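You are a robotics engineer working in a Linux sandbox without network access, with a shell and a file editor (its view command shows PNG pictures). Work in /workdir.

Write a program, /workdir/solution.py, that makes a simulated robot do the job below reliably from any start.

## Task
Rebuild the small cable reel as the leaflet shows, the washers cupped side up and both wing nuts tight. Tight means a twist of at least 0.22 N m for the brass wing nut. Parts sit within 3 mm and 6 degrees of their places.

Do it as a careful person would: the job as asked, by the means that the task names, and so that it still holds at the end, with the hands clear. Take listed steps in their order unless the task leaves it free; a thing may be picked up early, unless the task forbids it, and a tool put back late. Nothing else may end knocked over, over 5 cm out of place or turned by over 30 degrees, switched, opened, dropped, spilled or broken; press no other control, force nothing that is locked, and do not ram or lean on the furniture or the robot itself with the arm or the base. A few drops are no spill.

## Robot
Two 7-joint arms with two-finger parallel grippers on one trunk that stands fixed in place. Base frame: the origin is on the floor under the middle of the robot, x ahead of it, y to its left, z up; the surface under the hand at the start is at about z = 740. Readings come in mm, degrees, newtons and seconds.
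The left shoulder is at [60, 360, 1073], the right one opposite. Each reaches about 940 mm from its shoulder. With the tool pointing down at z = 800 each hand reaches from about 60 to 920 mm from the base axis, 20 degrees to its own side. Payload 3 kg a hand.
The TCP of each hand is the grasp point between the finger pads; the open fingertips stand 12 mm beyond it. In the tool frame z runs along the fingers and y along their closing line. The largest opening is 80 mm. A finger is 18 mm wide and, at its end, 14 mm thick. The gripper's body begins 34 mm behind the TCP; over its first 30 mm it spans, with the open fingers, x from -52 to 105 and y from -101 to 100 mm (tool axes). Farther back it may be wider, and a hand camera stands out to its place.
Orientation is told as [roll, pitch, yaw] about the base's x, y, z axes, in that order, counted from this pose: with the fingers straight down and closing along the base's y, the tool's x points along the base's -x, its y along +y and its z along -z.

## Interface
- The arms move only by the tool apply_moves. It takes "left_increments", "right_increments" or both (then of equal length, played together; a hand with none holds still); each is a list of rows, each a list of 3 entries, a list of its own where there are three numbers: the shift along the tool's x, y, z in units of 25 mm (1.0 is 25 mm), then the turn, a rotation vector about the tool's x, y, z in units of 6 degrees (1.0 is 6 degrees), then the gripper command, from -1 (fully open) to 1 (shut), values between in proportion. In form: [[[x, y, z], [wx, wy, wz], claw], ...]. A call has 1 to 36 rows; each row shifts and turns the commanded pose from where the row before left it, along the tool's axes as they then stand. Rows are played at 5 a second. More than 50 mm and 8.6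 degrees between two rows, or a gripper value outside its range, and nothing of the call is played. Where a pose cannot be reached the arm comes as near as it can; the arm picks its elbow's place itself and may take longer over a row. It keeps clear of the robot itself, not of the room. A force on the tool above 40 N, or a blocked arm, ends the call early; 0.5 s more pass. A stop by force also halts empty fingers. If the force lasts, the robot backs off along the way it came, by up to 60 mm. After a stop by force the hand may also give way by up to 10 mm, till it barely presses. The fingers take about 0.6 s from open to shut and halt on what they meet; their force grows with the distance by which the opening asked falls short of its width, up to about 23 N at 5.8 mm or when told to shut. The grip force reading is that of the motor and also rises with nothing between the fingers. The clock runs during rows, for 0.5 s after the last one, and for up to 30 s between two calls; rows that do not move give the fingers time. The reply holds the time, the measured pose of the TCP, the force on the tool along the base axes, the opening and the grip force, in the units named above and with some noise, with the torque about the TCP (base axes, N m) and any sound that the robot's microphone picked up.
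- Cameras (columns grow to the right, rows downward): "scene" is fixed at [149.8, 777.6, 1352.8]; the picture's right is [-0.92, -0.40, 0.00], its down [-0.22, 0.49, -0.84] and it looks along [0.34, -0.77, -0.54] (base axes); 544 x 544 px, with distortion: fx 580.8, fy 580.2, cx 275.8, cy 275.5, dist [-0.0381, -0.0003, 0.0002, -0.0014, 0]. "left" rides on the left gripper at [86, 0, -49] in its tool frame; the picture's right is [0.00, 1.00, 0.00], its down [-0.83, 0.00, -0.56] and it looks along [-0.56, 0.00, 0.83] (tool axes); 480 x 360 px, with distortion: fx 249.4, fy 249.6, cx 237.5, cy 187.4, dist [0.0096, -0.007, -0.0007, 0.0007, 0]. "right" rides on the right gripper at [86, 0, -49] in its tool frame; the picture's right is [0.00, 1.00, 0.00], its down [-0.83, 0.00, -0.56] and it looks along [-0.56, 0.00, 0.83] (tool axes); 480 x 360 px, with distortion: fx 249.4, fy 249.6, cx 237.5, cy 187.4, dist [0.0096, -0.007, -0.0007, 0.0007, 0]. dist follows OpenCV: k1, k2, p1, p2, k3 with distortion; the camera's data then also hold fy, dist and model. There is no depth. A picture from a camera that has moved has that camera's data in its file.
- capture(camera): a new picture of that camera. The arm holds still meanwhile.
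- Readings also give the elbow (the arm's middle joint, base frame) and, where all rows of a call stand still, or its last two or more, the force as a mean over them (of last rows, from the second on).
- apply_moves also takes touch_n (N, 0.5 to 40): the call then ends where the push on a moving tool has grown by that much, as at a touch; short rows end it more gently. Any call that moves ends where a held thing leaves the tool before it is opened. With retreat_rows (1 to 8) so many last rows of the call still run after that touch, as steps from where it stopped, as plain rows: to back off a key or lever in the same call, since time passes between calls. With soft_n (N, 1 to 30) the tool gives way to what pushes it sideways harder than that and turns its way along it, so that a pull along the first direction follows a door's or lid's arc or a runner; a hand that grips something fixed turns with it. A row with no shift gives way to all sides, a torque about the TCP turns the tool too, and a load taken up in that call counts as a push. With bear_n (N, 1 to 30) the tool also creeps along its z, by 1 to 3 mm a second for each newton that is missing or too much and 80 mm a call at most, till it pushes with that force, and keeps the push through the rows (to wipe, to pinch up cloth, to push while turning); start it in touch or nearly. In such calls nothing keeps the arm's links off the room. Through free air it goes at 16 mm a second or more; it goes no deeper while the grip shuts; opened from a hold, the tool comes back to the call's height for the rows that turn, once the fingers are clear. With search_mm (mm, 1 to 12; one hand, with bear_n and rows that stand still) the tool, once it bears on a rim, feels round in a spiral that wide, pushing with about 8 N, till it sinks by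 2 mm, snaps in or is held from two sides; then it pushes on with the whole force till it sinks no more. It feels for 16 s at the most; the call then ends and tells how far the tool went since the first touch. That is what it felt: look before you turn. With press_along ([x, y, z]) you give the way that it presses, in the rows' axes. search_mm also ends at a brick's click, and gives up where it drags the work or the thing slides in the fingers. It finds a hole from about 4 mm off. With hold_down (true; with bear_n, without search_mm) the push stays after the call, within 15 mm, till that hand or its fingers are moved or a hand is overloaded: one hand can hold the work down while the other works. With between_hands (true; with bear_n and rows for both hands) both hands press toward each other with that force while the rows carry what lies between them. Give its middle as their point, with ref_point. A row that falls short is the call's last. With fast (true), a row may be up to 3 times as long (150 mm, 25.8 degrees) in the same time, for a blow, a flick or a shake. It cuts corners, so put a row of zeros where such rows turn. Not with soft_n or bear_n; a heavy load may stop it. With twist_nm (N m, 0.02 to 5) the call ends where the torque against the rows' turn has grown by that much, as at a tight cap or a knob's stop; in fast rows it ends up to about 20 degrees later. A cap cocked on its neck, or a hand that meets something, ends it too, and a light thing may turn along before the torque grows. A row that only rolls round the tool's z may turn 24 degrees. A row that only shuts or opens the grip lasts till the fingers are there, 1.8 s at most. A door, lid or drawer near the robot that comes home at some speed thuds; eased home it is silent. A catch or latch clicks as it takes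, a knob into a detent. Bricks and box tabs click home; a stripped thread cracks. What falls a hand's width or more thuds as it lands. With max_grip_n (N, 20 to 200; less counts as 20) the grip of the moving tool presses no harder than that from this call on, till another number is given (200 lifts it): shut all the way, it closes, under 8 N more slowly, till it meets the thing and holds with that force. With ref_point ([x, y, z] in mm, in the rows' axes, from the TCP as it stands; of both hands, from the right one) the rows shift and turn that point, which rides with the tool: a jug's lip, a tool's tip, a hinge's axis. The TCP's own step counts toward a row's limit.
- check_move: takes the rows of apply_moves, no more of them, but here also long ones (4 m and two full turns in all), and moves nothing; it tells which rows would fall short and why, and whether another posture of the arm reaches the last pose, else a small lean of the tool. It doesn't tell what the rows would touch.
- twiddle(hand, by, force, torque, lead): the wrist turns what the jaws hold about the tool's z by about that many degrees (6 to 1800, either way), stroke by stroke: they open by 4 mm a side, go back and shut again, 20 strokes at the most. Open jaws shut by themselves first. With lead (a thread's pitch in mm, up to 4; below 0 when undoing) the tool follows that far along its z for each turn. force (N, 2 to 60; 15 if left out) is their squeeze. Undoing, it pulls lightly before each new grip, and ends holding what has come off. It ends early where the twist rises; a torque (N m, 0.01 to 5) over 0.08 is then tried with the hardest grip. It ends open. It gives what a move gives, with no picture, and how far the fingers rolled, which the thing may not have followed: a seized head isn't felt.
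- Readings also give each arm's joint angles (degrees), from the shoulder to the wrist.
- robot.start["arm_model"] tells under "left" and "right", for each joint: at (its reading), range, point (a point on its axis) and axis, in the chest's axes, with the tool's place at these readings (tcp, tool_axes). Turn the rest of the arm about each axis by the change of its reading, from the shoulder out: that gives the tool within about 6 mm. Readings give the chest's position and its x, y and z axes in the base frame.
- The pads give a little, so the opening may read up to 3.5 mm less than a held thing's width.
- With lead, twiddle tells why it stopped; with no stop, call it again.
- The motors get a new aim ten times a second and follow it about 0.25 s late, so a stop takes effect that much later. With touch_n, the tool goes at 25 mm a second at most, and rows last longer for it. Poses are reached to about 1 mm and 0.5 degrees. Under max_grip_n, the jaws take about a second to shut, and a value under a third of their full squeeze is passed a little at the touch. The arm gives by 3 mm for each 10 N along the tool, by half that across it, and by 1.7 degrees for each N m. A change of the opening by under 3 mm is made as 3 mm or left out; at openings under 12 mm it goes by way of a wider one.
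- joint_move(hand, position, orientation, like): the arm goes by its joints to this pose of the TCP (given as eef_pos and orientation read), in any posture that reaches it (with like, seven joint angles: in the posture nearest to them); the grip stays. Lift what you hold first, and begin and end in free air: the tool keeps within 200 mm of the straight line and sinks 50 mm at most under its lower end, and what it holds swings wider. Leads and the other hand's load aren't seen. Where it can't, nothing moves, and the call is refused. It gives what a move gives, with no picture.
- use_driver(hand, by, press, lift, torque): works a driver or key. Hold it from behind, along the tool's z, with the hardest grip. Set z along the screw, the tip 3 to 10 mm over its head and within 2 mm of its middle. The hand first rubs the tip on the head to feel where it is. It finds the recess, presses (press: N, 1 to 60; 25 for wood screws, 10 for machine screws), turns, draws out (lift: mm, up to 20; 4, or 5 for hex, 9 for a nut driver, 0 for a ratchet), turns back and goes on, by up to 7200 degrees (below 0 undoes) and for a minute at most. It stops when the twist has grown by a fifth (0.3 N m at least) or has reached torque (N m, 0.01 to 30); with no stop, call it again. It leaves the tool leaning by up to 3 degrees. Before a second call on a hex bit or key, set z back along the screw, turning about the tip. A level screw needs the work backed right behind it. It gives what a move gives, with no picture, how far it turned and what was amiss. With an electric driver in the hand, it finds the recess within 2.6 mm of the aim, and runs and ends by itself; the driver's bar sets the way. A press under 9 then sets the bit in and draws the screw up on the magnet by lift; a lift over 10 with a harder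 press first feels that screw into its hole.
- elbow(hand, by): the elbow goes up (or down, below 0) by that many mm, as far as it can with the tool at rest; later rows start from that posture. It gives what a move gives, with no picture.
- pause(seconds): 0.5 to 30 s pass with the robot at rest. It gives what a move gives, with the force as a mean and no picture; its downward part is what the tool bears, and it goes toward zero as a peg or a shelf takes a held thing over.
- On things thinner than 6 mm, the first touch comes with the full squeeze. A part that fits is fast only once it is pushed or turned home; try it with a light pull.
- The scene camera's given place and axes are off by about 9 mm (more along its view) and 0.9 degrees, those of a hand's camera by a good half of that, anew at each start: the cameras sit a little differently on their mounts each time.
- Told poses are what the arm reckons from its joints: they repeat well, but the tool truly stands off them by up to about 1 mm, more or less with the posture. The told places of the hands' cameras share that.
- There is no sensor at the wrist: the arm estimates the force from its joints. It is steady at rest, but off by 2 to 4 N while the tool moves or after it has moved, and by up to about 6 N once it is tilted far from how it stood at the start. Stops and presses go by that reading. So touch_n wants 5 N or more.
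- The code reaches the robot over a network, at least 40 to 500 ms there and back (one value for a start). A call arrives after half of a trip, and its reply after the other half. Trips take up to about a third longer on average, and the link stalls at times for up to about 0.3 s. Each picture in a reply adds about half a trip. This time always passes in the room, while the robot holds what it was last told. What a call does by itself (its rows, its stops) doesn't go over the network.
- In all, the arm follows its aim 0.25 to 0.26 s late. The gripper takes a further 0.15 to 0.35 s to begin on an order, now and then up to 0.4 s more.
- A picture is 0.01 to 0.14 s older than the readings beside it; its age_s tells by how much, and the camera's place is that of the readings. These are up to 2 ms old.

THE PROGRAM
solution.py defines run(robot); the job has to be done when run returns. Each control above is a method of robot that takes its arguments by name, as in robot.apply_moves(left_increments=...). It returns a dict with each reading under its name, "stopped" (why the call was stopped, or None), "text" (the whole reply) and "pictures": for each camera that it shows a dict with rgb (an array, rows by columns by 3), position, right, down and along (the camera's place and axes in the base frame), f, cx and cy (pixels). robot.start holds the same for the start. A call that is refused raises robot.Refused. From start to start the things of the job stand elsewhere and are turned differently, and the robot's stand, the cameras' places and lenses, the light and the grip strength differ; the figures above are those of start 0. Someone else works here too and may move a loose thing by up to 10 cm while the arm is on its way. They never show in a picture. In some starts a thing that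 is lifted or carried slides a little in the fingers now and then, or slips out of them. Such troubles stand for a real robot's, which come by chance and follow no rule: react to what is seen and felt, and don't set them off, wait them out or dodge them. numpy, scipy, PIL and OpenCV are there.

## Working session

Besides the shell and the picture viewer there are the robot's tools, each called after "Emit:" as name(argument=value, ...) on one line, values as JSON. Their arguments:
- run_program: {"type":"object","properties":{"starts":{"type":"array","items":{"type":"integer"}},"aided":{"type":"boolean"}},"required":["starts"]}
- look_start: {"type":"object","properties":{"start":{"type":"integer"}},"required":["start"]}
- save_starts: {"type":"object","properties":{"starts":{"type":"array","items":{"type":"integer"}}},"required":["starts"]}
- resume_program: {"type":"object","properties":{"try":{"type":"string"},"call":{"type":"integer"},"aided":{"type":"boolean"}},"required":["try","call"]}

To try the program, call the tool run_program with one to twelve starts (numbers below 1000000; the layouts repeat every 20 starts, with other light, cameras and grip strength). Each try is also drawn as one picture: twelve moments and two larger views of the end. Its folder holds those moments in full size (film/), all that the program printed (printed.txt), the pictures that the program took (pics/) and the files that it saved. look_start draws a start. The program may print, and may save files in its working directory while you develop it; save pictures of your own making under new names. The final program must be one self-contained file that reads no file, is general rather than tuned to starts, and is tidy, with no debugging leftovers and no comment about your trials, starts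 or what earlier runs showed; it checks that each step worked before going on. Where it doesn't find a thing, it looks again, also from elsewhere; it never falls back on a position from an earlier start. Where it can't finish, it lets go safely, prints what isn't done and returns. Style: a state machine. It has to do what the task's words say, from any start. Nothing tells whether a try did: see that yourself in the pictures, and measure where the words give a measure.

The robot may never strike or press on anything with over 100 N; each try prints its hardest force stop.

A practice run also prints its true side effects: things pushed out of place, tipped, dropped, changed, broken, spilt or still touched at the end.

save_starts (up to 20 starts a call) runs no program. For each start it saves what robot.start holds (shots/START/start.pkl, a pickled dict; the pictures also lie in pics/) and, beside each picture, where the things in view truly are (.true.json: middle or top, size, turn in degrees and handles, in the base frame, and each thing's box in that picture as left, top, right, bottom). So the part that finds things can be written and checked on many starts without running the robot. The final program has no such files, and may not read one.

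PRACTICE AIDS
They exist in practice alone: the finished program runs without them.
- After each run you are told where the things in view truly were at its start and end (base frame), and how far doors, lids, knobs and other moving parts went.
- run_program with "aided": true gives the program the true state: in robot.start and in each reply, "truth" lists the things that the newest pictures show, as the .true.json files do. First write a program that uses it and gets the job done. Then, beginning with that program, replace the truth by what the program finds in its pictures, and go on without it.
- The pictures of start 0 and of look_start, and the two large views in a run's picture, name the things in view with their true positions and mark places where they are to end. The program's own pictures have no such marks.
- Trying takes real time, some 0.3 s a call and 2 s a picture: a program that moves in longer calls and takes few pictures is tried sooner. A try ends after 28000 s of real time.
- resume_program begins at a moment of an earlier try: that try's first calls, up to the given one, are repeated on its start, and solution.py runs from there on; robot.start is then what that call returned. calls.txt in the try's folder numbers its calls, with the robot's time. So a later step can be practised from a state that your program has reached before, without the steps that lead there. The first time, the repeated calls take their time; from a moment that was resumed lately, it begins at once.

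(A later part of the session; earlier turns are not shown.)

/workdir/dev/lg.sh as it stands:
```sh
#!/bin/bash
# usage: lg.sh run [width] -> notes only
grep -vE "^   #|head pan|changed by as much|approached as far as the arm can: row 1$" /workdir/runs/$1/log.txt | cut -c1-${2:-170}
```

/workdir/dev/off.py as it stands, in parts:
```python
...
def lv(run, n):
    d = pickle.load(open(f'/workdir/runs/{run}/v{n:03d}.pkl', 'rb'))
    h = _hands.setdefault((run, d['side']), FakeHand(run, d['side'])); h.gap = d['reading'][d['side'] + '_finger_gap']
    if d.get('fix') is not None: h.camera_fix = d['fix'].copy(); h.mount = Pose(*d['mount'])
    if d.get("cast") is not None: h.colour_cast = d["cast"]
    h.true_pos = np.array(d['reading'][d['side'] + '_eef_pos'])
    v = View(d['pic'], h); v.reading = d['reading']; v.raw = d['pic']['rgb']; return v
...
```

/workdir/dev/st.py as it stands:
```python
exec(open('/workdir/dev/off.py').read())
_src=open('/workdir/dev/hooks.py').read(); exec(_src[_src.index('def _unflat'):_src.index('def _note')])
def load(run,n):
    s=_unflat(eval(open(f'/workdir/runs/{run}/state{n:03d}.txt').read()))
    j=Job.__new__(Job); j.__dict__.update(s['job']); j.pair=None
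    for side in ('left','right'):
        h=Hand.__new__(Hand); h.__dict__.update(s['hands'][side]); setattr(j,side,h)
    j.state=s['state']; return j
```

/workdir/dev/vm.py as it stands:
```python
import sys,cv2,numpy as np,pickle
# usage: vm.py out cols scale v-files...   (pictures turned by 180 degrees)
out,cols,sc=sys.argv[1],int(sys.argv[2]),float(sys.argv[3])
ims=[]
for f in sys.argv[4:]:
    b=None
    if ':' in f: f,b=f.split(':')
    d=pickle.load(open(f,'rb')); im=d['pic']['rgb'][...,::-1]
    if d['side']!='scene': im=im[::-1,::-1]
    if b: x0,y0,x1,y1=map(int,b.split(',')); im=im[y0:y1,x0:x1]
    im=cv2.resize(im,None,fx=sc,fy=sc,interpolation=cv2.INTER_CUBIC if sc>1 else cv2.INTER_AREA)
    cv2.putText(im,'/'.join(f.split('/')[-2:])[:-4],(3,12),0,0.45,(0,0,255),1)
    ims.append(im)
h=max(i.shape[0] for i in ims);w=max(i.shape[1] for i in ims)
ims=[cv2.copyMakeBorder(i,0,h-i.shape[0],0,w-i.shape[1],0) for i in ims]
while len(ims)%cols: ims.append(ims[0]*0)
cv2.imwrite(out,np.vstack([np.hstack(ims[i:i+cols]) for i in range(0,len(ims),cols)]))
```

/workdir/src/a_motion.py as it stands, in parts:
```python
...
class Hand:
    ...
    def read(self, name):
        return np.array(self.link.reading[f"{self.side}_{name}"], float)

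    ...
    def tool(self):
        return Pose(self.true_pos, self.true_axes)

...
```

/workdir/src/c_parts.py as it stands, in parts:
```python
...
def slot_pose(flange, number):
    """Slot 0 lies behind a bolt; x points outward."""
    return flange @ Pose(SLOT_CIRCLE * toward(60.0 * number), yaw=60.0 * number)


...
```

```bash
cd /workdir && ls runs | tail -14; dev/lg.sh 052_start63 150 | sed -n 1,200p | grep -n "" | sed -n 20,140p
```

```text
048_start58
049_start54
050_start8
051_start2
052_start61
052_start63
052_start65
052_start66
052_start67
052_start69
052_start70
052_start71
052_start74
052_start78
20:STATE find_rack after call 35
21:  board [654.54 298.81 748.84] 13.46 0.93
22:rack [654.54 298.81 748.84] 13.46 [2, 3, 4, 5] []
23:STATE find_stave after call 37
24:  fallen? [584.15 144.25 749.01] 87.69 0.43 0.21
25:  fallen? [ 628.68 -112.53  750.55] 91.53 0.45 0.18
26:  fallen? [803.8  274.62 795.31] 20.06 0.64 0.13
27:  fallen [802.95 274.88 793.24] 22.17 0.24 -5.45
28:  fallen? [ 614.73 -103.49  762.42] 65.97 0.37 0.15
29:  fallen? [594.9  288.12 803.47] 0.98 0.47 0.21
30:  fallen? [587.97 146.72 755.15] 89.96 0.48 0.16
31:  fallen? [517.21  91.91 799.13] 22.7 0.38 0.16
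32:  fallen? [726.5  453.54 792.49] 21.3 0.41 0.12
33:  fallen? [580.28 135.1  751.95] 93.37 0.42 0.22
34:  fallen? [ 511.43 -101.45  741.38] 94.45 0.35 0.16
35:  fallen? [ 617.   -114.91  775.7 ] 43.55 0.37 0.17
36:  fallen? [ 591.16 -101.25  777.93] 49.24 0.36 0.17
37:STATE take_stave after call 61
38:  stave seen [-1.1   0.05 -0.3 ] 0.02 0.81
39:STATE set_stave after call 67
40:  base seen [ 0.08 -0.27 -0.26] 0.08 1.0
41:  held seen [ 0.36  0.04 -0.01] [-0.02 -0.03  0.01] 0.82
42:  base seen [-0.64  0.11 -0.23] -0.06 0.97
43:  held seen [-0.25  0.   -0.7 ] [0.02 0.12 0.01] 0.77
44:  off [ 1.25 -0.45 13.77]
45:  off [ 1.45 -0.55 13.17]
46:  off [ 0.65  0.15 12.57]
47:  off [ 0.05 -0.85 12.17]
48:  off [ 0.75 -1.05 11.97]
49:  short 7.97
50:   NEW 94 reel stave [668.  17. 807.] -177.0 12
51:  placed seen [-1.13 -1.81  2.19] [-1.69 -1.41 -0.45] 0.56
52:STATE take_stave after call 94
53:  stave seen [-1.04 -0.02 -0.57] 0.12 0.85
54:STATE set_stave after call 100
55:      >> heard: thud
56:TROUBLE set_stave the left hand did not get through: injected slip
57:STATE check_staves after call 102
58:   NEW 107 reel stave [693. 187. 758.] -121.0 75
59:  reel located (array([ 0.32, -0.22,  0.72]), 0.01571621637387466)
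60:  filled []
61:STATE find_rack after call 107
62:  board [654.43 298.71 748.36] 13.48 0.92
63:rack [654.43 298.71 748.36] 13.48 [2, 5] []
64:STATE find_stave after call 109
65:  fallen? [694.35 185.31 761.2 ] 81.25 0.49 0.18
66:  fallen? [582.89 144.01 748.4 ] 85.67 0.43 0.21
67:  fallen? [695.27 186.47 760.77] 77.47 0.47 0.22
68:  fallen? [811.42 265.93 785.82] 20.74 0.39 0.15
69:  fallen? [594.43 289.35 803.05] 2.33 0.47 0.23
70:  fallen? [585.99 147.48 757.26] 93.55 0.52 0.16
71:  fallen? [691.63 198.96 761.94] 70.68 0.44 0.22
72:  fallen? [516.23  95.19 797.96] 26.97 0.47 0.13
73:  fallen? [688.9  180.88 759.04] 88.9 0.46 0.17
74:  fallen? [578.88 133.9  753.89] 92.97 0.36 0.22
75:  fallen? [692.5  187.51 761.81] 65.6 0.54 0.2
76:  fallen [693.49 186.94 757.63] 73.97 0.65 -2.15
77:STATE fetch_stave after call 133
78:  check every row is in reach
79:  fetch 11.11 [709.87 213.09 773.45] [  -0.91  -25.96 -121.24] 46.0 [618.45 220.16 834.38] [-0.   48.   13.48]
80:  down [ 0.43 -0.19 -0.05]
81:STATE rack_stave after call 139
82:  check every row is in reach
83:   NEW 142 reel stave [560. 229. 761.] -167.0 94
84:  held seen [-1.38 -0.   -3.62] [ 0.73  0.87 -1.08] 0.88
85:  off [0.21 0.24 0.59]
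86:STATE find_rack after call 147
87:  board [654.51 298.96 748.36] 13.49 0.95
88:rack [654.51 298.96 748.36] 13.49 [0, 1, 2, 5] []
89:STATE find_stave after call 149
90:  fallen? [559.88 228.71 758.34] 91.52 0.56 0.25
91:  fallen [559.98 229.09 760.33] 92.19 0.71 -1.48
92:STATE fetch_stave after call 161
93:STATE take_stave after call 161
94:  stave seen [-0.62 -0.02 -0.49] 0.05 0.88
95:STATE set_stave after call 167
96:  base seen [0.09 0.25 0.08] -0.08 0.8
97:  held seen [-0.27 -0.15  0.01] [ 0.03  0.2  -0.01] 0.82
98:   NEW 171 reel stave [666.  19. 798.] -177.0 9
99:  base seen [-0.86 -0.02 -0.14] -0.01 0.96
100:  held seen [ 0.29 -0.3  -0.26] [-0.03  0.06  0.01] 0.12
101:  off [ 0.21 -0.47 14.28]
102:  off [ 1.01 -0.27 13.88]
103:  off [ 0.81  0.33 16.68]
104:  off [-0.19 -0.07 16.68]
105:  off [ 0.91 -0.97 13.68]
106:  off [ 2.31 -0.27 13.48]
107:  off [ 1.91  1.33 16.88]
108:  off [ 0.21  1.53 13.38]
109:  off [-0.29  1.13 13.28]
110:  off [-1.09  0.23 13.08]
111:  off [-0.79 -1.07 16.88]
112:  off [-0.19 -2.27 12.78]
113:  off [ 2.31 -1.37 12.68]
114:TROUBLE set_stave the part does not slip into its place
115:STATE check_staves after call 224
116:  reel located (array([0.36, 0.18, 1.07]), 0.09324441445895104)
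117:STATE set_stave after call 228
118:  base seen [-1.05 -0.52  0.07] -0.02 0.85
119:  held seen [  0.3   -0.82 -10.44] [0.01 0.01 0.  ] 0.27
120:  base seen [-0.04  0.3  -0.08] 0.01 0.96
121:  held seen [ 0.21 -0.37  1.35] [-0.02  0.05  0.01] 0.12
122:  off [ 0.94 -0.01 12.68]
123:  off [ 2.24 -0.21 16.68]
124:  off [ 0.74  0.19 16.88]
125:  off [-0.86 -0.01 12.38]
126:  off [ 0.94 -1.31 12.08]
127:  off [ 2.04  0.49 16.78]
128:  off [ 2.04  0.89 16.98]
129:  off [ 0.44  0.89 16.88]
130:  off [-0.66  1.19 12.18]
131:  off [-1.16 -0.41 12.08]
132:  off [-0.46 -1.91 17.08]
133:  off [ 0.64 -1.61 11.98]
134:  short 7.98
135:   NEW 283 reel stave [676.  17. 808.] -177.0 9
136:  placed seen [ 1.07  0.63 -0.36] [ 2.25 -0.27 -1.59] 0.51
137:STATE take_stave after call 283
138:  stave seen [-1.8  -0.47 -0.27] 0.06 0.81
139:STATE set_stave after call 289
140:  base seen [-0.52 -0.21  0.4 ] 0.05 0.96
```

```bash
cd /workdir && sed -n '/STATE set_stave after call 67/,/STATE take_stave after call 94/p' runs/052_start63/log.txt | cut -c1-260; echo; for r in runs/048_start4[0-6] runs/048_start5[2-5]; do echo $r; grep -E "^  (off|short|placed seen)" $r/log.txt | head -24 | cut -c1-80 | tr '\n' ';' | cut -c1-1000; echo; done
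```

```text
STATE set_stave after call 67
   #68 t223.4 apply l n28 p[678.4,18.8,976.4] o[0.7,0.3,-176.4] F[2.1,-1.9,-1.3] T[0.27,0.27,-0.02] g45.4/29.3 j[17,33,15,86,-9,61,-143] e[284,269,1293] 
   #69 capture left
  base seen [ 0.08 -0.27 -0.26] 0.08 1.0
  held seen [ 0.36  0.04 -0.01] [-0.02 -0.03  0.01] 0.82
   #70 t226.3 apply l n8 p[678.6,17.9,865.9] o[0.6,0.1,-176.8] F[0.4,-1.6,0.2] T[0.33,0.01,0.03] g45.4/29.1 j[17,42,14,89,-12,50,-142] e[313,260,1253] 
   #71 capture left
  base seen [-0.64  0.11 -0.23] -0.06 0.97
  held seen [-0.25  0.   -0.7 ] [0.02 0.12 0.01] 0.77
   #72 t228.4 apply l n4 p[677.6,17.4,859.0] o[0.6,0.1,-176.8] F[0.0,-0.9,0.6] T[0.26,0.01,0.02] g45.4/28.9 j[18,43,14,89,-12,50,-141] e[315,259,1250] 
   #73 t229.8 apply l n3 p[677.9,19.0,855.2] o[0.0,0.4,-176.8] F[1.5,-1.9,-0.5] T[0.32,0.11,0.1] g45.4/29.6 j[18,43,14,89,-12,49,-141] e[315,258,1249] 
   #74 t232.8 apply l n15 p[678.6,18.5,847.3] o[0.0,0.4,-176.8] F[0.4,-1.7,3.8] T[0.34,0.15,0.02] g45.4/29.0 j[18,44,14,88,-13,49,-141] e[318,257,1245] {'touch_n': 10.0}
      >> stopped in row 12 (left hand): the force on the tool changed by as much as was asked; the commanded pose now lies on the row's line, as far along as the tool got
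   #75 t235.3 apply l n10 p[678.7,18.4,846.9] o[0.1,-0.2,-176.8] F[0.4,-0.6,3.6] T[0.14,0.31,-0.06] g45.4/28.1 j[18,44,14,88,-12,49,-141] e[319,257,1243] {'touch_n': 10.0}
      >> stopped in row 8 (left hand): the force on the tool changed by as much as was asked; the commanded pose now lies on the row's line, as far along as the tool got
  off [ 1.25 -0.45 13.77]
   #76 t236.7 apply l n3 p[677.5,19.0,853.3] o[0.1,-0.1,-176.8] F[1.9,-1.0,-0.6] T[0.21,0.24,-0.11] g45.4/29.2 j[17,43,14,89,-12,50,-141] e[317,259,1248] 
   #77 t238.1 apply l n3 p[679.1,18.8,854.8] o[0.0,0.2,-177.1] F[0.5,-0.6,-0.9] T[0.18,0.14,-0.07] g45.4/28.5 j[18,43,14,88,-13,50,-141] e[317,258,1248] 
   #78 t241.5 apply l n15 p[679.0,18.5,846.6] o[0.1,0.6,-177.0] F[0.2,-1.4,4.4] T[0.3,0.37,-0.13] g45.4/28.7 j[18,44,14,89,-13,48,-141] e[318,258,1244] {'touch_n': 10.0}
      >> stopped in row 13 (left hand): the force on the tool changed by as much as was asked; the commanded pose now lies on the row's line, as far along as the tool got
   #79 t243.6 apply l n9 p[678.9,18.3,846.3] o[0.2,0.4,-177.0] F[0.4,-0.3,5.7] T[0.21,0.47,-0.06] g45.4/29.1 j[17,44,14,88,-13,48,-141] e[319,258,1244] {'touch_n': 10.0}
      >> stopped in row 7 (left hand): the force on the tool changed by as much as was asked; the commanded pose now lies on the row's line, as far along as the tool got
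  off [ 1.45 -0.55 13.17]
   #80 t245.0 apply l n3 p[677.8,19.0,853.2] o[0.4,-0.1,-177.0] F[2.9,-1.7,-0.2] T[0.21,0.43,-0.13] g45.4/28.4 j[17,44,14,89,-13,49,-141] e[317,260,1247] 
   #81 t246.3 apply l n3 p[677.5,19.6,855.2] o[-0.2,0.3,-177.0] F[0.9,-2.0,-0.7] T[0.21,0.2,-0.12] g45.4/28.7 j[17,43,14,89,-13,50,-141] e[316,259,1249] 
   #82 t249.7 apply l n15 p[678.8,19.2,846.1] o[0.3,0.4,-176.5] F[-0.3,-1.7,3.2] T[0.27,0.23,0.01] g45.4/29.3 j[17,44,14,89,-13,48,-140] e[319,259,1244] {'touch_n': 10.0}
      >> stopped in row 13 (left hand): the force on the tool changed by as much as was asked; the commanded pose now lies on the row's line, as far along as the tool got
   #83 t251.8 apply l n9 p[678.1,19.0,845.7] o[0.2,0.5,-177.0] F[-1.3,-2.1,5.5] T[0.3,0.3,-0.04] g45.4/29.0 j[17,44,14,89,-13,48,-141] e[319,259,1244] {'touch_n': 10.0}
      >> stopped in row 6 (left hand): the force on the tool changed by as much as was asked; the commanded pose now lies on the row's line, as far along as the tool got
  off [ 0.65  0.15 12.57]
   #84 t253.2 apply l n3 p[677.9,20.1,853.1] o[0.4,0.0,-177.0] F[-0.8,-1.2,1.2] T[0.26,0.04,0.0] g45.4/29.3 j[17,43,15,89,-13,49,-141] e[318,261,1248] 
   #85 t254.6 apply l n3 p[676.4,18.7,855.5] o[-0.2,0.3,-177.0] F[-0.4,-1.7,-0.7] T[0.35,0.11,-0.05] g45.4/28.7 j[17,43,14,89,-14,50,-140] e[316,260,1249] 
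   #86 t257.9 apply l n15 p[677.6,18.3,845.5] o[0.1,0.4,-176.8] F[0.4,0.7,6.0] T[0.13,0.3,-0.11] g45.4/29.5 j[17,44,15,89,-14,48,-140] e[319,259,1244] {'touch_n': 10.0}
      >> stopped in row 13 (left hand): the force on the tool changed by as much as was asked; the commanded pose now lies on the row's line, as far along as the tool got
   #87 t260.2 apply l n9 p[677.5,18.0,845.3] o[0.1,0.4,-176.7] F[0.7,-0.5,6.9] T[0.24,0.36,-0.12] g45.4/29.0 j[17,44,15,89,-14,48,-140] e[319,259,1244] {'touch_n': 10.0}
      >> stopped in row 8 (left hand): the force on the tool changed by as much as was asked; the commanded pose now lies on the row's line, as far along as the tool got
  off [ 0.05 -0.85 12.17]
   #88 t261.6 apply l n3 p[676.1,18.5,853.1] o[0.3,-0.1,-176.7] F[2.1,-2.0,-0.4] T[0.37,0.32,-0.12] g45.4/28.9 j[16,43,15,89,-13,49,-140] e[317,261,1248] 
   #89 t263.0 apply l n3 p[678.0,18.4,855.7] o[-0.1,0.1,-177.0] F[1.5,-2.1,0.2] T[0.37,0.31,-0.04] g45.4/28.8 j[17,43,15,88,-14,50,-140] e[317,260,1248] 
   #90 t266.5 apply l n16 p[677.9,17.9,845.3] o[-0.1,0.3,-177.0] F[-1.6,-0.8,3.9] T[0.2,0.14,0.06] g45.4/29.3 j[17,44,15,88,-14,49,-140] e[320,259,1243] {'touch_n': 10.0}
      >> stopped in row 14 (left hand): the force on the tool changed by as much as was asked; the commanded pose now lies on the row's line, as far along as the tool got
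   #91 t268.9 apply l n9 p[678.2,17.8,845.1] o[0.1,0.7,-176.9] F[-1.8,-0.8,5.2] T[0.22,0.2,-0.03] g45.4/29.2 j[17,44,15,89,-14,48,-140] e[320,260,1243] {'touch_n': 10.0}
      >> stopped in row 8 (left hand): the force on the tool changed by as much as was asked; the commanded pose now lies on the row's line, as far along as the tool got
  off [ 0.75 -1.05 11.97]
  short 7.97
   #92 t270.7 apply l n1 p[678.1,17.8,845.0] o[0.1,0.8,-176.9] F[-0.6,-1.9,0.2] T[0.21,0.11,-0.02] g54.5/0.1 j[17,44,15,89,-14,48,-140] e[320,260,1244] 
   #93 t272.5 apply l n5 p[677.3,18.6,903.5] o[0.3,0.3,-176.9] F[0.9,-1.7,0.9] T[0.22,0.13,0.07] g54.5/0.0 j[15,39,17,89,-13,54,-141] e[305,268,1269] 
   #94 capture left
   NEW 94 reel stave [668.  17. 807.] -177.0 12
  placed seen [-1.13 -1.81  2.19] [-1.69 -1.41 -0.45] 0.56
STATE take_stave after call 94

runs/048_start40
  off [-0.03 -0.48  3.57];  short -0.43;  placed seen [-0.55  0.45 -1.01] [0.15 0.41 0.14] 0.98;  off [0.56 0.   3.72];  short -0.28;  placed seen [ 0.25 -0.21 -0.85] [ 0.05  0.36 -0.32] 0.93;  off [0.63 0.02 4.35];  short 0.35;  placed seen [-0.39  0.03  0.9 ] [-0.02 -0.54  0.12] 0.94;  off [-0.03 -0.02  3.21];  short -0.79;  placed seen [-0.16 -0.11 -1.16] [0.07 0.49 0.25] 0.99;  off [ 0.8  -0.99  5.2 ];  short 1.2;  placed seen [ 0.37  0.47 -0.81] [-0.1  -0.18 -0.22] 0.98;  off [ 0.01 -0.36  3.21];  short -0.79;  placed seen [0.1  0.71 1.08] [ 0.34 -0.7   0.05] 0.58;  off [-0.25  0.25 -0.63];  off [-0.31  0.29  0.09];  off [ 0.18 -0.09  0.95];  off [0.05 0.02 0.39];

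runs/048_start42
  off [-0.25 -0.49  3.75];  short -0.25;  placed seen [ 0.29 -0.6  -0.85] [ 0.03 -0.34  0.15] 0.96;  off [0.27 0.65 4.08];  short 0.08;  placed seen [-0.47  0.87 -0.9 ] [-0.02  0.29  0.09] 0.95;  off [ 0.32 -0.38  3.83];  short -0.17;  placed seen [-0.22 -0.55 -1.29] [-0.1   0.06 -0.45] 0.9;  off [0.33 0.08 4.41];  short 0.41;  placed seen [ 0.22 -0.26 -1.02] [ 0.04  0.23 -0.13] 0.88;  off [ 0.2  -0.74  4.  ];  short 0.0;  placed seen [ 0.18  0.36 -0.19] [ 0.09 -0.03 -0.09] 0.9;  off [-0.07 -0.07  3.56];  short -0.44;  placed seen [ 0.35  0.12 -0.75] [ 0.13  0.19 -0.05] 0.81;  off [ 0.4  -0.04  0.49];  off [ 0.17  0.31 11.64];  off [ 0.47 -0.39 11.44];  off [-0.43  0.81 11.54];  off [-1.13 -0.19 -0.46];  off [-0.61 -0.    1.7 ];

runs/048_start43
  off [0.2  0.54 3.39];  short -0.61;  placed seen [-0.41  0.83 -1.02] [0.09 0.23 0.13] 0.98;  off [ 0.54 -0.28  3.33];  short -0.67;  placed seen [-0.31 -0.3  -1.34] [0.04 0.12 0.07] 0.86;  off [ 0.2  -0.41  3.69];  short -0.31;  placed seen [-0.14  0.35 -1.34] [0.09 0.34 0.59] 0.92;  off [0.76 0.33 3.07];  short -0.93;  placed seen [-0.87 -0.39 -1.19] [0.01 0.47 0.18] 0.93;  off [-0.1  -0.23  4.18];  short 0.18;  placed seen [ 0.79 -0.13 -1.73] [-0.14 -0.15  0.55] 0.98;  off [ 0.3  -0.57  4.29];  short 0.29;  placed seen [ 0.33 -0.15 -1.32] [-0.11 -0.12 -0.29] 0.98;  off [ 0.06  0.37 -0.27];  off [ 0.21  0.16 -0.07];  off [ 0.58 -0.18  0.9 ];  off [0.39 0.23 2.37];

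runs/048_start44
  off [-0.13  0.09  3.53];  short -0.47;  placed seen [ 0.42  0.29 -1.59] [ 0.02 -0.14  0.03] 0.95;  off [0.63 0.37 3.1 ];  short -0.9;  placed seen [-0.99  0.34 -1.16] [0.11 0.47 1.03] 0.89;  off [ 0.02 -0.01  3.03];  short -0.97;  placed seen [-1.22  0.29 -1.62] [ 0.06  0.49 -0.06] 0.96;  off [-0.1  -0.75  4.22];  short 0.22;  placed seen [-0.52  0.39 -0.41] [0.04 0.69 0.21] 0.86;  off [ 0.16 -0.52  3.35];  short -0.65;  placed seen [-0.35  0.14 -1.23] [0.01 0.32 0.04] 0.71;  off [ 0.66 -0.29  3.38];  short -0.62;  placed seen [-1.42  0.51 -1.65] [-0.07  0.37 -0.76] 0.9;  off [0.32 0.36 0.23];  off [ 0.3   0.14 11.65];  off [ 1.1   0.44 -0.05];  off [-0.   -0.02  8.39];  off [1.   0.38 8.49];  off [-0.    1.38  0.59];

runs/048_start46
  off [ 0.68 -0.01  3.17];  short -0.83;  placed seen [-0.11  0.58 -1.78] [0.16 0.09 0.65] 1.0;  off [ 0.95 -0.31  3.21];  short -0.79;  placed seen [-0.04 -0.32 -1.57] [ 0.12  0.03 -0.21] 0.93;  off [0.32 0.67 3.37];  short -0.63;  placed seen [-0.04 -0.63 -1.01] [ 0.07  0.01 -0.49] 0.89;  off [ 0.06 -0.05  3.18];  short -0.82;  placed seen [ 0.71 -0.38 -1.52] [-0.14 -0.21  0.37] 0.96;  off [ 0.76 -0.54  2.86];  short -1.14;  placed seen [-0.57  0.29 -1.1 ] [ 0.13  0.24 -0.22] 0.64;  off [ 0.14 -0.1   3.3 ];  short -0.7;  placed seen [ 0.29 -0.05  0.44] [ 0.17 -0.9  -0.27] 0.58;  off [ 0.09  0.2  11.93];  off [ 1.09 -0.3  12.23];  off [-0.51  1.2  12.13];  off [-0.41 -0.2   0.23];  off [ 0.39 -0.33  1.11];  off [-0.47  0.61  0.76];

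runs/048_start52
  off [0.19 0.26 3.67];  short -0.33;  placed seen [-1.04  0.37 -0.63] [-0.02  0.34  0.21] 0.98;  off [ 0.01 -0.17  3.81];  short -0.19;  placed seen [-0.36  0.33 -0.83] [-0.12  0.21 -0.21] 0.88;  off [ 1.22 -0.52  3.29];  short -0.71;  placed seen [-0.46 -0.04 -0.46] [-0.06  0.39 -0.4 ] 0.89;  off [0.28 0.6  3.31];  short -0.69;  placed seen [-1.06 -0.57 -0.62] [0.08 0.58 0.19] 0.86;  off [0.09 0.4  1.47];  off [-0.12 -0.37  3.32];  short -0.68;  placed seen [ 0.12 -0.24 -1.31] [ 0.09  0.03 -0.24] 0.98;  off [ 0.5  -0.3   3.57];  short -0.43;  placed seen [-0.92  0.16 -0.77] [-0.    1.07  1.  ] 0.6;  off [ 0.14  0.22 -0.41];  off [ 0.8  -0.34 -0.49];  off [-0.48 -0.23  0.91];  off [-0.01 -0.54  0.81];

runs/048_start53
  off [ 0.35 -0.09  2.86];  short -1.14;  placed seen [-1.26  0.17 -1.76] [ 0.12  0.32 -0.02] 0.99;  off [-0.16 -0.06  2.99];  short -1.01;  placed seen [-0.75  0.22 -2.16] [-0.    0.1  -0.26] 0.85;  off [ 0.16 -0.84  3.04];  short -0.96;  placed seen [-0.43  0.38 -1.96] [-0.06 -0.03  0.31] 0.88;  off [ 0.03 -0.8   4.11];  short 0.11;  placed seen [-0.45  0.92 -1.86] [0.04 0.45 0.01] 0.96;  off [-0.19 -0.17  3.  ];  short -1.0;  placed seen [ 0.38 -0.05 -1.85] [-0.12 -0.33 -0.19] 0.92;  off [ 0.2  -0.12  3.11];  short -0.89;  placed seen [ 0.38  0.04 -2.13] [-0.07  0.01 -0.56] 0.94;  off [-0.35  0.16 10.44];  off [ 1.15  0.46 11.64];  off [-0.75  0.86 -0.76];  off [ 0.16 -0.22 -0.61];  off [-0.33  0.57  0.69];  off [-0.6  -0.03  1.06];

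runs/048_start54
  off [ 0.11 -0.18  3.06];  short -0.94;  placed seen [-0.4   0.14 -1.26] [0.02 0.24 0.11] 0.98;  off [ 0.47 -0.6   3.37];  short -0.63;  placed seen [-0.82  0.04 -1.38] [-0.04  0.36 -0.05] 0.88;  off [ 0.03 -0.65  3.83];  short -0.17;  placed seen [-0.03  0.34  0.59] [-0.1  -0.63 -0.07] 0.85;

runs/048_start55
  off [ 0.02 -0.57  3.38];  short -0.62;  placed seen [ 0.25 -0.29 -1.15] [-0.09 -0.02  0.21] 0.96;  off [ 0.43 -0.54  3.43];  short -0.57;  placed seen [ 0.05 -0.01 -0.95] [ 0.25  0.25 -0.22] 0.95;  off [-0.1  -0.17  3.59];  short -0.41;  placed seen [-0.25  0.5  -1.07] [0.28 0.17 0.25] 0.98;  off [1.1  0.14 3.54];  short -0.46;  placed seen [-0.03 -0.53 -0.48] [0.14 0.13 0.08] 0.94;  off [ 0.2  -0.01  3.45];  short -0.55;  placed seen [ 0.01  0.24 -0.73] [ 0.03  0.11 -0.83] 0.86;  off [-0.28  0.03  3.57];  short -0.43;  placed seen [0.27 0.5  1.09] [ 0.1  -0.51 -0.09] 0.76;  off [0.   0.25 0.32];  off [-0.44  0.02 12.15];  off [ 1.16  0.42 12.25];  off [ 0.16  0.72 11.85];  off [-0.84 -0.98  0.55];  off [ 0.41 -0.27 -0.01];
```

```bash
cd /workdir && grep -n "slip_over" src/*.py; for r in runs/052_start* runs/048_start*; do echo "== $r"; grep -E -B1 "^  fallen \[" <(grep -E "^  fallen" $r/log.txt) | grep -v "^--" | cut -c1-70 | paste - - | cut -c1-150; done 2>/dev/null | head -90
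```

```text
src/d_job.py:124:    def slip_over(self, hand, pose_at, above, enough, below, force, spread=1.0):
src/e_staves.py:93:        self.slip_over(hand, seat, TENON_LENGTH + 7.0, TENON_LENGTH - 3.0, -4.0, 10.0)
src/e_staves.py:195:        self.slip_over(hand, lambda rise: place.raised(rise) @ self.held.inverse(), TENON_LENGTH + 7.0, TENON_LENGTH - 5.0, -1.0, 8.0, 2.0)
src/g_washers.py:218:        self.slip_over(hand, lambda rise: self.over_bolt(number, rise, yaw), 7.0, -5.0, -7.0, 5.0)
src/h_nuts.py:159:        self.slip_over(hand, lambda rise: self.over_bolt(number, rise, yaw), 3.0, -5.0, -9.0, 5.0)
== runs/052_start61
  fallen? [688.59  80.47 743.78] 90.14 0.79 0.32	  fallen [688.38  80.59 744.55] 90.41 0.73 -1.9
  fallen? [688.58  80.9  743.99] 90.01 0.81 0.33	  fallen [688.27  80.56 744.73] 90.03 0.8 -1.34
  fallen? [688.53  80.72 744.19] 89.95 0.77 0.33	  fallen [688.43  80.66 744.88] 90.41 0.79 -1.96
  fallen? [634.34 174.42 744.51] 90.72 0.75 0.33	  fallen [634.36 174.15 745.02] 89.48 0.71 -8.91
  fallen? [575.34 243.97 770.17] 80.02 0.59 0.3	  fallen [577.05 244.74 767.66] 76.45 0.67 -1.18
  fallen? [582.8  305.78 761.36] 89.84 0.75 0.34	  fallen [583.16 305.6  762.2 ] 90.12 0.79 0.36
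  fallen? [576.41 285.64 770.69] 70.3 0.71 0.24	  fallen [576.5  285.87 770.67] 69.73 0.74 -0.73
  fallen? [583.27 304.7  762.86] 91.01 0.75 0.35	  fallen [583.46 304.89 762.41] 89.49 0.77 0.13
  fallen? [583.29 304.81 761.88] 90.48 0.76 0.33	  fallen [583.5  305.   762.39] 90.12 0.8 0.3
  fallen? [477.64 362.26 766.34] 89.82 0.81 0.36	  fallen [477.28 362.46 766.99] 89.75 0.76 0.13
== runs/052_start63
  fallen? [803.8  274.62 795.31] 20.06 0.64 0.13	  fallen [802.95 274.88 793.24] 22.17 0.24 -5.45
  fallen? [692.5  187.51 761.81] 65.6 0.54 0.2	  fallen [693.49 186.94 757.63] 73.97 0.65 -2.15
  fallen? [559.88 228.71 758.34] 91.52 0.56 0.25	  fallen [559.98 229.09 760.33] 92.19 0.71 -1.48
  fallen? [560.62 229.32 760.99] 94.18 0.69 0.27	  fallen [560.01 229.64 760.64] 93.34 0.71 -0.51
  fallen? [668.97  18.81 806.49] 2.46 0.5 0.23	  fallen [668.98  18.   806.57] 1.47 0.38 -0.47
  fallen? [569.63 245.87 758.88] 88.55 0.48 0.24	  fallen [567.77 245.35 761.5 ] 88.15 0.56 -7.1
== runs/052_start65
  fallen? [333.51  56.36 745.36] 89.73 0.71 0.34	  fallen [333.98  56.22 744.81] 89.45 0.77 -17.94
  fallen? [345.6   88.73 745.46] 90.97 0.81 0.39	  fallen [346.75  89.09 744.42] 91.23 0.82 -2.75
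  fallen? [345.37  88.57 744.96] 91.37 0.81 0.39	  fallen [346.85  89.11 744.44] 90.56 0.82 -2.1
  fallen? [345.43  88.83 745.25] 91.27 0.8 0.39	  fallen [346.65  89.27 744.4 ] 90.51 0.81 -2.12
  fallen? [411.8  343.96 766.36] 91.01 0.75 0.4	  fallen [412.75 344.12 764.76] 90.76 0.68 -2.51
  fallen? [467.71 236.61 761.33] 94.53 0.69 0.3	  fallen [468.25 236.93 761.  ] 93.89 0.8 -0.51
== runs/052_start66
  fallen? [397.52 207.04 761.2 ] 94.47 0.66 0.28	  fallen [397.13 206.53 760.47] 94.54 0.72 -0.95
  fallen? [504.3  126.75 754.15] 80.8 0.76 0.25	  fallen [504.33 126.54 753.  ] 80.65 0.73 -1.43
  fallen? [504.25 126.92 753.97] 80.69 0.76 0.24	  fallen [504.43 126.56 753.31] 80.39 0.71 -1.34
  fallen? [452.89 302.89 767.36] 90.04 0.74 0.29	  fallen [452.48 303.39 766.68] 90.09 0.7 0.07
  fallen? [397.57 206.7  760.55] 93.05 0.71 0.25	  fallen [397.14 207.15 761.16] 94.07 0.68 0.15
  fallen? [398.02 206.69 762.25] 93.96 0.72 0.27	  fallen [397.41 207.09 761.32] 94.07 0.66 0.1
== runs/052_start67
  fallen? [419.53 232.39 754.81] 89.78 0.7 0.31	  fallen [419.84 232.77 753.92] 90.09 0.7 -1.09
  fallen? [410.9  112.28 808.73] 1.24 0.73 0.33	  fallen [411.59 112.29 806.47] 0.48 0.8 -0.34
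  fallen? [419.94 231.87 755.31] 89.46 0.74 0.31	  fallen [419.99 232.59 755.45] 89.67 0.73 0.5
  fallen? [419.82 232.42 754.2 ] 90.02 0.73 0.31	  fallen [420.   232.57 754.02] 89.85 0.73 -0.55
  fallen? [395.48 394.42 766.66] 90.08 0.65 0.29	  fallen [395.74 394.76 765.24] 90.76 0.64 -1.69
== runs/052_start69
  fallen? [474.43 152.25 748.72] 88.86 0.62 0.25	  fallen [475.49 151.47 744.93] 89.83 0.56 -1.43
  fallen? [587.65 145.61 739.6 ] 93.11 0.51 0.3	  fallen [589.53 144.11 733.82] 96.85 0.42 -26.87
  fallen? [582.75 151.9  749.89] 91.42 0.71 0.31	  fallen [585.41 150.03 745.08] 90.85 0.57 -1.88
  fallen? [383.26 381.27 765.2 ] 89.05 0.67 0.35	  fallen [382.75 381.93 766.27] 89.74 0.73 -0.0
  fallen? [313.46 180.44 744.84] 89.87 0.65 0.28	  fallen [313.96 181.56 744.15] 89.24 0.64 -2.69
  fallen? [383.53 380.2  765.06] 89.9 0.65 0.34	  fallen [382.94 381.14 766.21] 89.9 0.73 0.07
== runs/052_start70
  fallen? [612.47 133.98 740.5 ] 90.84 0.64 0.18	  fallen [612.8  133.42 742.98] 89.41 0.48 -12.59
  fallen? [657.46 147.55 752.37] 88.98 0.56 0.21	  fallen [655.65 146.77 748.67] 87.46 0.44 -7.87
  fallen? [697.82 228.22 810.17] 26.78 0.61 0.19	  fallen [694.57 230.78 803.84] 24.39 0.28 -6.09
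  fallen? [869.15 -49.87 747.11] 88.78 0.49 0.25	  fallen [867.38 -50.25 745.05] 86.72 0.47 -13.07
  fallen? [657.27 147.93 752.27] 86.86 0.52 0.21	  fallen [654.63 146.14 741.1 ] 91.76 0.5 -18.38
  fallen? [698.08 228.51 810.48] 26.88 0.61 0.17	  fallen [697.79 229.92 800.67] 28.35 0.29 -8.21
  fallen? [868.6  -50.54 747.12] 88.44 0.5 0.24	  fallen [867.07 -50.51 744.66] 86.73 0.44 -12.49
  fallen? [653.43 136.64 743.16] 96.89 0.55 0.18	  fallen [654.43 138.15 740.11] 93.56 0.44 -24.32
  fallen? [697.78 227.76 809.51] 26.7 0.6 0.18	  fallen [697.14 231.03 800.44] 26.26 0.33 -9.27
  fallen? [657.43 147.68 752.78] 88.73 0.54 0.2	  fallen [654.48 146.07 740.56] 90.73 0.46 -18.09
  fallen? [653.73 137.93 742.67] 94.76 0.57 0.19	  fallen [654.02 140.55 740.31] 88.57 0.49 -16.76
  fallen? [698.01 227.98 810.03] 26.42 0.6 0.2	  fallen [697.07 230.19 801.18] 28.0 0.32 -7.68
  fallen? [657.38 147.87 752.72] 88.46 0.55 0.21	  fallen [655.79 146.38 744.82] 88.44 0.45 -9.59
  fallen? [869.19 -50.24 746.89] 89.14 0.47 0.25	  fallen [867.27 -49.93 746.32] 87.34 0.45 -12.45
  fallen? [697.79 228.47 811.03] 26.52 0.63 0.19	  fallen [695.3  231.79 804.52] 27.16 0.25 -4.42
  fallen? [612.51 134.77 741.1 ] 90.27 0.63 0.17	  fallen [612.76 136.82 734.68] 89.17 0.46 -20.13
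  fallen? [654.02 145.91 741.76] 89.66 0.58 0.2	  fallen [654.23 146.21 740.71] 88.03 0.47 -15.77
  fallen? [697.82 228.11 810.11] 26.56 0.63 0.18	  fallen [696.3  229.58 805.42] 24.84 0.22 -4.93
  fallen? [731.97 235.79 809.25] 26.84 0.61 0.15	  fallen [731.9  238.86 808.36] 23.33 0.2 8.49
  fallen? [857.65 184.28 746.09] 91.25 0.76 0.29	  fallen [858.38 184.77 746.39] 90.06 0.77 0.07
  fallen? [857.54 184.58 746.55] 90.07 0.77 0.3	  fallen [858.5  184.73 746.04] 90.22 0.81 -0.3
  fallen? [640.43 318.05 765.4 ] 79.56 0.83 0.34	  fallen [640.92 318.58 764.54] 79.67 0.76 0.19
  fallen? [857.31 184.79 746.96] 90.45 0.76 0.3	  fallen [858.32 184.74 746.36] 89.95 0.81 0.1
  fallen? [857.21 184.83 747.31] 90.64 0.78 0.29	  fallen [858.43 184.81 745.99] 90.31 0.8 -0.46
== runs/052_start71
  fallen? [543.11 296.98 812.04] 0.24 0.8 0.32	  fallen [543.16 296.9  811.82] 0.33 0.87 0.37
  fallen? [434.23 117.71 762.6 ] 90.16 0.74 0.34	  fallen [434.11 118.29 763.62] 89.91 0.72 -0.82
  fallen? [441.53 137.9  763.46] 91.27 0.7 0.27	  fallen [441.84 137.82 763.94] 89.74 0.71 -0.45
  fallen? [445.41 144.09 763.16] 90.27 0.67 0.34	  fallen [445.67 143.71 763.39] 89.49 0.71 -1.19
  fallen? [447.41 143.19 762.59] 89.7 0.69 0.35	  fallen [447.17 143.66 763.18] 90.07 0.68 -0.91
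  fallen? [449.13 146.48 762.58] 90.31 0.67 0.29	  fallen [449.02 146.36 763.51] 90.0 0.69 -0.35
  fallen? [452.78 156.41 763.19] 90.11 0.7 0.32	  fallen [453.12 156.26 763.08] 90.26 0.71 -0.85
  fallen? [458.29 163.72 768.07] 94.5 0.63 0.32	  fallen [457.52 161.76 762.92] 89.88 0.73 -1.25
  fallen? [457.33 162.96 763.54] 89.62 0.68 0.33	  fallen [457.48 161.86 763.13] 89.58 0.74 -1.18
  fallen? [457.56 162.92 763.44] 90.24 0.71 0.35	  fallen [457.6  162.08 763.37] 89.43 0.74 -1.08
== runs/052_start74
  fallen? [692.43  97.83 746.57] 91.0 0.7 0.35	  fallen [693.04  97.74 746.3 ] 90.15 0.69 -8.68
  fallen? [692.19  97.93 747.82] 90.88 0.69 0.36	  fallen [693.26  97.6  745.68] 90.26 0.71 -9.66
  fallen? [628.02 204.03 760.69] 94.3 0.77 0.28	  fallen [628.16 203.89 760.41] 95.17 0.73 -1.01
  fallen? [692.34  97.92 746.62] 91.44 0.7 0.34	  fallen [693.38  97.72 746.12] 90.32 0.69 -9.04
  fallen? [692.17  98.14 747.3 ] 90.47 0.72 0.37	  fallen [693.13  97.67 745.69] 90.33 0.69 -9.42
  fallen? [724.41  89.82 745.63] 90.56 0.67 0.34	  fallen [724.57  89.85 746.73] 90.39 0.67 -0.21
  fallen? [746.48 104.01 746.56] 89.81 0.63 0.35	  fallen [746.85 103.68 746.74] 90.59 0.64 -8.96
  fallen? [776.11  87.1  746.43] 90.52 0.66 0.4	  fallen [776.07  86.96 746.54] 90.42 0.63 -0.34
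```

```bash
cd /workdir && python3 dev/vm.py m.png 3 1.0 runs/052_start63/v037.pkl runs/052_start63/v109.pkl runs/052_start63/v149.pkl; grep -E "NEW" runs/052_start63/log.txt | head -30
```

```text
   NEW 4 leaflet [947.  38. 873.] -90.0 0
   NEW 35 reel stave [594. 291. 804.] 13.0 8
   NEW 35 reel stave [603. 231. 803.] 17.0 33
   NEW 94 reel stave [668.  17. 807.] -177.0 12
   NEW 107 reel stave [693. 187. 758.] -121.0 75
   NEW 142 reel stave [560. 229. 761.] -167.0 94
   NEW 171 reel stave [666.  19. 798.] -177.0 9
   NEW 283 reel stave [676.  17. 808.] -177.0 9
   NEW 299 reel stave [639.  68. 797.] -117.0 0
   NEW 315 reel stave [582.  65. 797.] -57.0 0
   NEW 335 reel stave [555.  13. 797.] 3.0 0
   NEW 364 reel stave [567. 245. 761.] -167.0 90
   NEW 471 reel stave [556. 243. 755.] -138.0 90
```

View /workdir/m.png

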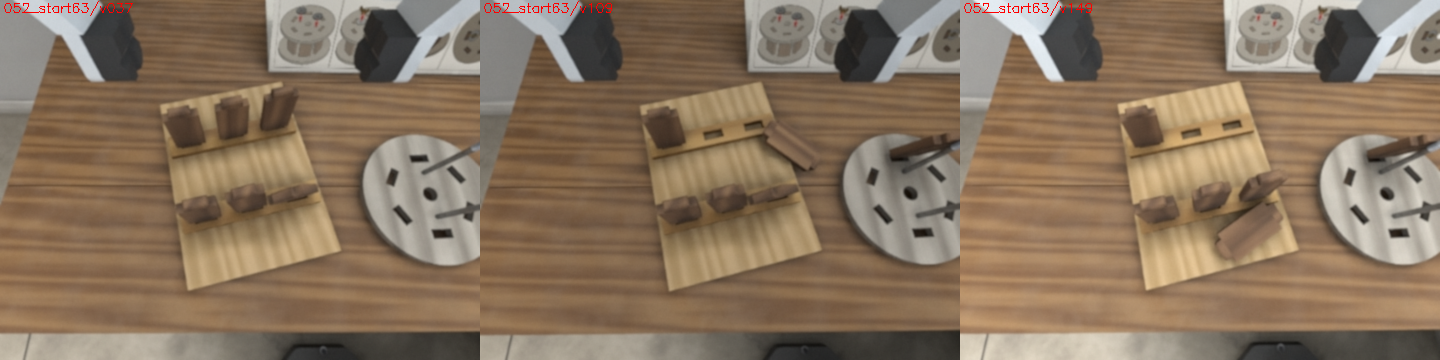

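```bash
cd /workdir && cat > /tmp/t.py <<'E'
exec(open('/workdir/dev/st.py').read())
for n in (63,69,71,94,107,169,171):
    try: v=lv('052_start63',n)
    except Exception as e: print(n,e); continue
    print(n, v.tool.pos, v.reading['left_orientation'], [(t['centre'],t['yaw'],t['tilt']) for t in v.reading['truth'] if ('stave' in t['name'] and 'reel' in t['name']) or 'bolt' in t['name']])
j=load('052_start63',67); print(j.base.pos,j.base.yaw,j.held.pos,j.held.axes, j.left.camera_fix)
j=load('052_start63',94); print(j.base.pos,j.base.yaw, slot_pose(j.base,0).pos)
E
python3 /tmp/t.py; sed -n '/STATE take_stave after call 61/,/STATE set_stave after call 67/p' runs/052_start63/log.txt | cut -c1-200
```

```text
63 [723.8 245.  891.2] [-0.4, 0.0, 13.8] [([615.0, 16.0, 803.0], -177.0, 0), ([580.0, 351.0, 801.0], 13.0, 0), ([594.0, 291.0, 804.0], 13.0, 8), ([603.0, 231.0, 803.0], 17.0, 33), ([697.0, 379.0, 801.0], 13.0, 0), ([713.0, 313.0, 801.0], 13.0, 0), ([729.0, 247.0, 801.0], 13.0, 0)]
69 [678.4  18.8 976.4] [0.7, 0.3, -176.4] [([615.0, 16.0, 803.0], -177.0, 0), ([580.0, 351.0, 801.0], 13.0, 0), ([594.0, 291.0, 804.0], 13.0, 8), ([603.0, 231.0, 803.0], 17.0, 33), ([697.0, 379.0, 801.0], 13.0, 0), ([713.0, 313.0, 801.0], 13.0, 0), ([675.0, 18.0, 937.0], -177.0, 1)]
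71 [678.6  17.9 865.9] [0.6, 0.1, -176.8] [([615.0, 16.0, 803.0], -177.0, 0), ([580.0, 351.0, 801.0], 13.0, 0), ([594.0, 291.0, 804.0], 13.0, 8), ([603.0, 231.0, 803.0], 17.0, 33), ([697.0, 379.0, 801.0], 13.0, 0), ([713.0, 313.0, 801.0], 13.0, 0), ([675.0, 17.0, 826.0], -177.0, 1)]
94 [677.3  18.6 903.5] [0.3, 0.3, -176.9] [([615.0, 16.0, 803.0], -177.0, 0), ([580.0, 351.0, 801.0], 13.0, 0), ([594.0, 291.0, 804.0], 13.0, 8), ([603.0, 231.0, 803.0], 17.0, 33), ([697.0, 379.0, 801.0], 13.0, 0), ([713.0, 313.0, 801.0], 13.0, 0), ([668.0, 17.0, 807.0], -177.0, 12)]
107 [ 587.8   20.8 1001.7] [0.0, 30.0, 168.2] [([615.0, 16.0, 803.0], -177.0, 0), ([580.0, 351.0, 801.0], 13.0, 0), ([594.0, 291.0, 804.0], 13.0, 8), ([603.0, 231.0, 803.0], 17.0, 33), ([697.0, 379.0, 801.0], 13.0, 0), ([693.0, 187.0, 758.0], -121.0, 75), ([668.0, 17.0, 807.0], -177.0, 12)]
169 [678.3  17.7 977.5] [0.4, -0.9, -176.8] [([615.0, 16.0, 803.0], -177.0, 0), ([580.0, 351.0, 801.0], 13.0, 0), ([597.0, 286.0, 801.0], 14.0, 0), ([559.0, 229.0, 761.0], -167.0, 94), ([697.0, 379.0, 801.0], 13.0, 0), ([675.0, 17.0, 938.0], -177.0, 1), ([668.0, 17.0, 807.0], -177.0, 12)]
171 [677.6  16.8 866.9] [0.3, -0.7, -176.8] [([615.0, 16.0, 803.0], -177.0, 0), ([580.0, 351.0, 801.0], 13.0, 0), ([597.0, 286.0, 801.0], 14.0, 0), ([559.0, 229.0, 761.0], -167.0, 94), ([697.0, 379.0, 801.0], 13.0, 0), ([677.0, 17.0, 828.0], -177.0, 4), ([666.0, 19.0, 798.0], -177.0, 9)]
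[615.52  15.84 756.84] 2.9786589402541415 [-4.96 -0.22 80.05] [[ 1.  0.  0.]
 [ 0. -1.  0.]
 [ 0. -0. -1.]] [ 3.35  1.47  7.83  0.28 -0.47 -0.01]
[614.95  15.68 756.36] 2.9965003631951515 [672.88  18.71 756.36]
STATE take_stave after call 61
   #62 t209.3 apply l n13 p[723.8,245.0,891.2] o[-0.4,0.0,13.8] F[0.5,-1.4,0.7] T[0.16,0.08,0.0] g55.0/0.0 j[25,35,-17,98,13,49,16] e[293,279,1288] 
   #63 capture left
  stave seen [-1.1   0.05 -0.3 ] 0.02 0.81
   #64 t211.5 apply l n5 p[725.3,245.1,866.2] o[0.1,0.1,13.3] F[-0.1,-1.7,1.8] T[0.26,0.05,-0.04] g55.0/0.0 j[24,38,-17,97,14,47,15] e[302,276,1276] 
   #65 t213.5 apply l n6 p[725.1,246.0,840.4] o[0.1,0.1,13.3] F[0.2,-2.1,1.4] T[0.36,0.1,0.04] g55.0/0.0 j[24,40,-16,97,14,45,14] e[311,274,1264] {'touch_n': 8.0}
   #66 t215.4 apply l n1 p[725.1,245.8,840.6] o[0.1,0.1,13.6] F[-0.1,-2.1,1.3] T[0.35,0.05,0.03] g45.4/29.2 j[24,40,-16,97,14,45,15] e[311,274,1264] 
   #67 t217.0 apply l n4 p[725.0,245.4,856.7] o[0.1,0.1,13.6] F[1.0,-1.6,-0.1] T[0.22,0.06,-0.14] g45.4/28.7 j[24,38,-16,97,14,46,15] e[305,276,1271] 
STATE set_stave after call 67
```

```bash
cd /workdir && cat runs/04*/log.txt runs/05*/log.txt | grep -E "^  short" | awk '{print int($2+100.5)-100}' | sort -n | uniq -c | tr '\n' ';'; echo; cat runs/04*/log.txt runs/05*/log.txt | grep -E "^  placed seen" | awk '{printf "%.1f\n", $NF}' | sort -n | uniq -c | tr '\n' ';'; echo; for f in runs/04*/log.txt runs/05*/log.txt; do grep -E "^  (off|short)|^STATE" $f | awk -v f=$f '/^STATE/{n=0;s=""} /off/{n++; s=s" "$0} /short/{if(n>1) print f, n, s}' | cut -c1-250; done; cat runs/04*/log.txt runs/05*/log.txt | grep -E "^  stave seen" | awk '{printf "%.1f\n", $NF}' | sort -n | uniq -c | tr '\n' ';'
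```

```text
      1 -3;      3 -2;    174 -1;    104 0;      7 1;      2 2;      1 4;      2 7;      2 8;
      1 0.5;     10 0.6;     15 0.7;     36 0.8;    154 0.9;     80 1.0;
runs/052_start63/log.txt 5    off [ 1.25 -0.45 13.77]   off [ 1.45 -0.55 13.17]   off [ 0.65  0.15 12.57]   off [ 0.05 -0.85 12.17]   off [ 0.75 -1.05 11.97]
runs/052_start63/log.txt 12    off [ 0.94 -0.01 12.68]   off [ 2.24 -0.21 16.68]   off [ 0.74  0.19 16.88]   off [-0.86 -0.01 12.38]   off [ 0.94 -1.31 12.08]   off [ 2.04  0.49 16.78]   off [ 2.04  0.89 16.98]   off [ 0.44  0.89 16.88]   off [-0.66 
      1 0.7;    152 0.8;    176 0.9;
```

```bash
cd /workdir && for f in runs/04*/log.txt runs/05*/log.txt; do grep -vE "^   #|>>" $f | grep -B6 -A3 -E "^  short [3-7]" | sed "s|^|$(basename $(dirname $f)) |" | cut -c1-130; done
```

```text
041_start14 STATE set_stave after call 42
041_start14   base seen [ 1.   -0.13  0.34] 0.24 1.0
041_start14   held seen [-0.31  0.12  0.18] [-0.06  0.22  0.  ] 0.87
041_start14   base seen [-0.15  0.15  0.01] -0.13 0.95
041_start14   held seen [ 0.02 -0.03 -0.03] [-0.05  0.01  0.01] 0.7
041_start14   off [-0.11 -0.44 10.77]
041_start14   short 6.77
041_start14    NEW 52 reel stave [641.  47. 797.] -111.0 0
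041_start14   placed seen [-1.1  -0.31 -1.85] [-0.06  0.16 -0.96] 0.83
041_start14 STATE take_stave after call 52
044_start14 STATE set_stave after call 42
044_start14   base seen [ 0.08 -0.61  0.26] -0.1 1.0
044_start14   held seen [-0.37 -0.15 -0.21] [0.07 0.1  0.02] 0.79
044_start14   base seen [ 0.03  0.26 -0.01] -0.01 0.97
044_start14   held seen [-0.03 -0.05 -0.19] [-0.02 -0.03  0.03] 0.7
044_start14   off [-0.11  0.08 10.72]
044_start14   short 6.72
044_start14    NEW 52 reel stave [640.  48. 797.] -111.0 0
044_start14   placed seen [-0.09  0.4  -2.1 ] [-0.09  0.09 -0.72] 0.82
044_start14 STATE take_stave after call 52
045_start8 STATE set_stave after call 41
045_start8   base seen [0.21 0.41 0.12] -0.04 1.0
045_start8   held seen [-0.46 -0.37  0.11] [0.11 0.2  0.01] 0.75
045_start8   base seen [ 0.07 -0.36 -0.11] 0.07 0.95
045_start8   held seen [0.04 0.07 0.01] [0.08 0.05 0.01] 0.73
045_start8   off [ 0.38 -0.49  8.12]
045_start8   short 4.12
045_start8    NEW 52 reel stave [517.  83. 797.] -166.0 0
045_start8   placed seen [-1.03 -0.56 -0.37] [ 0.09  0.18 -1.01] 0.88
045_start8 STATE take_stave after call 52
052_start63   held seen [-0.25  0.   -0.7 ] [0.02 0.12 0.01] 0.77
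052_start63   off [ 1.25 -0.45 13.77]
052_start63   off [ 1.45 -0.55 13.17]
052_start63   off [ 0.65  0.15 12.57]
052_start63   off [ 0.05 -0.85 12.17]
052_start63   off [ 0.75 -1.05 11.97]
052_start63   short 7.97
052_start63    NEW 94 reel stave [668.  17. 807.] -177.0 12
052_start63   placed seen [-1.13 -1.81  2.19] [-1.69 -1.41 -0.45] 0.56
052_start63 STATE take_stave after call 94
052_start63 --
052_start63   off [ 2.04  0.89 16.98]
052_start63   off [ 0.44  0.89 16.88]
052_start63   off [-0.66  1.19 12.18]
052_start63   off [-1.16 -0.41 12.08]
052_start63   off [-0.46 -1.91 17.08]
052_start63   off [ 0.64 -1.61 11.98]
052_start63   short 7.98
052_start63    NEW 283 reel stave [676.  17. 808.] -177.0 9
052_start63   placed seen [ 1.07  0.63 -0.36] [ 2.25 -0.27 -1.59] 0.51
052_start63 STATE take_stave after call 283
```

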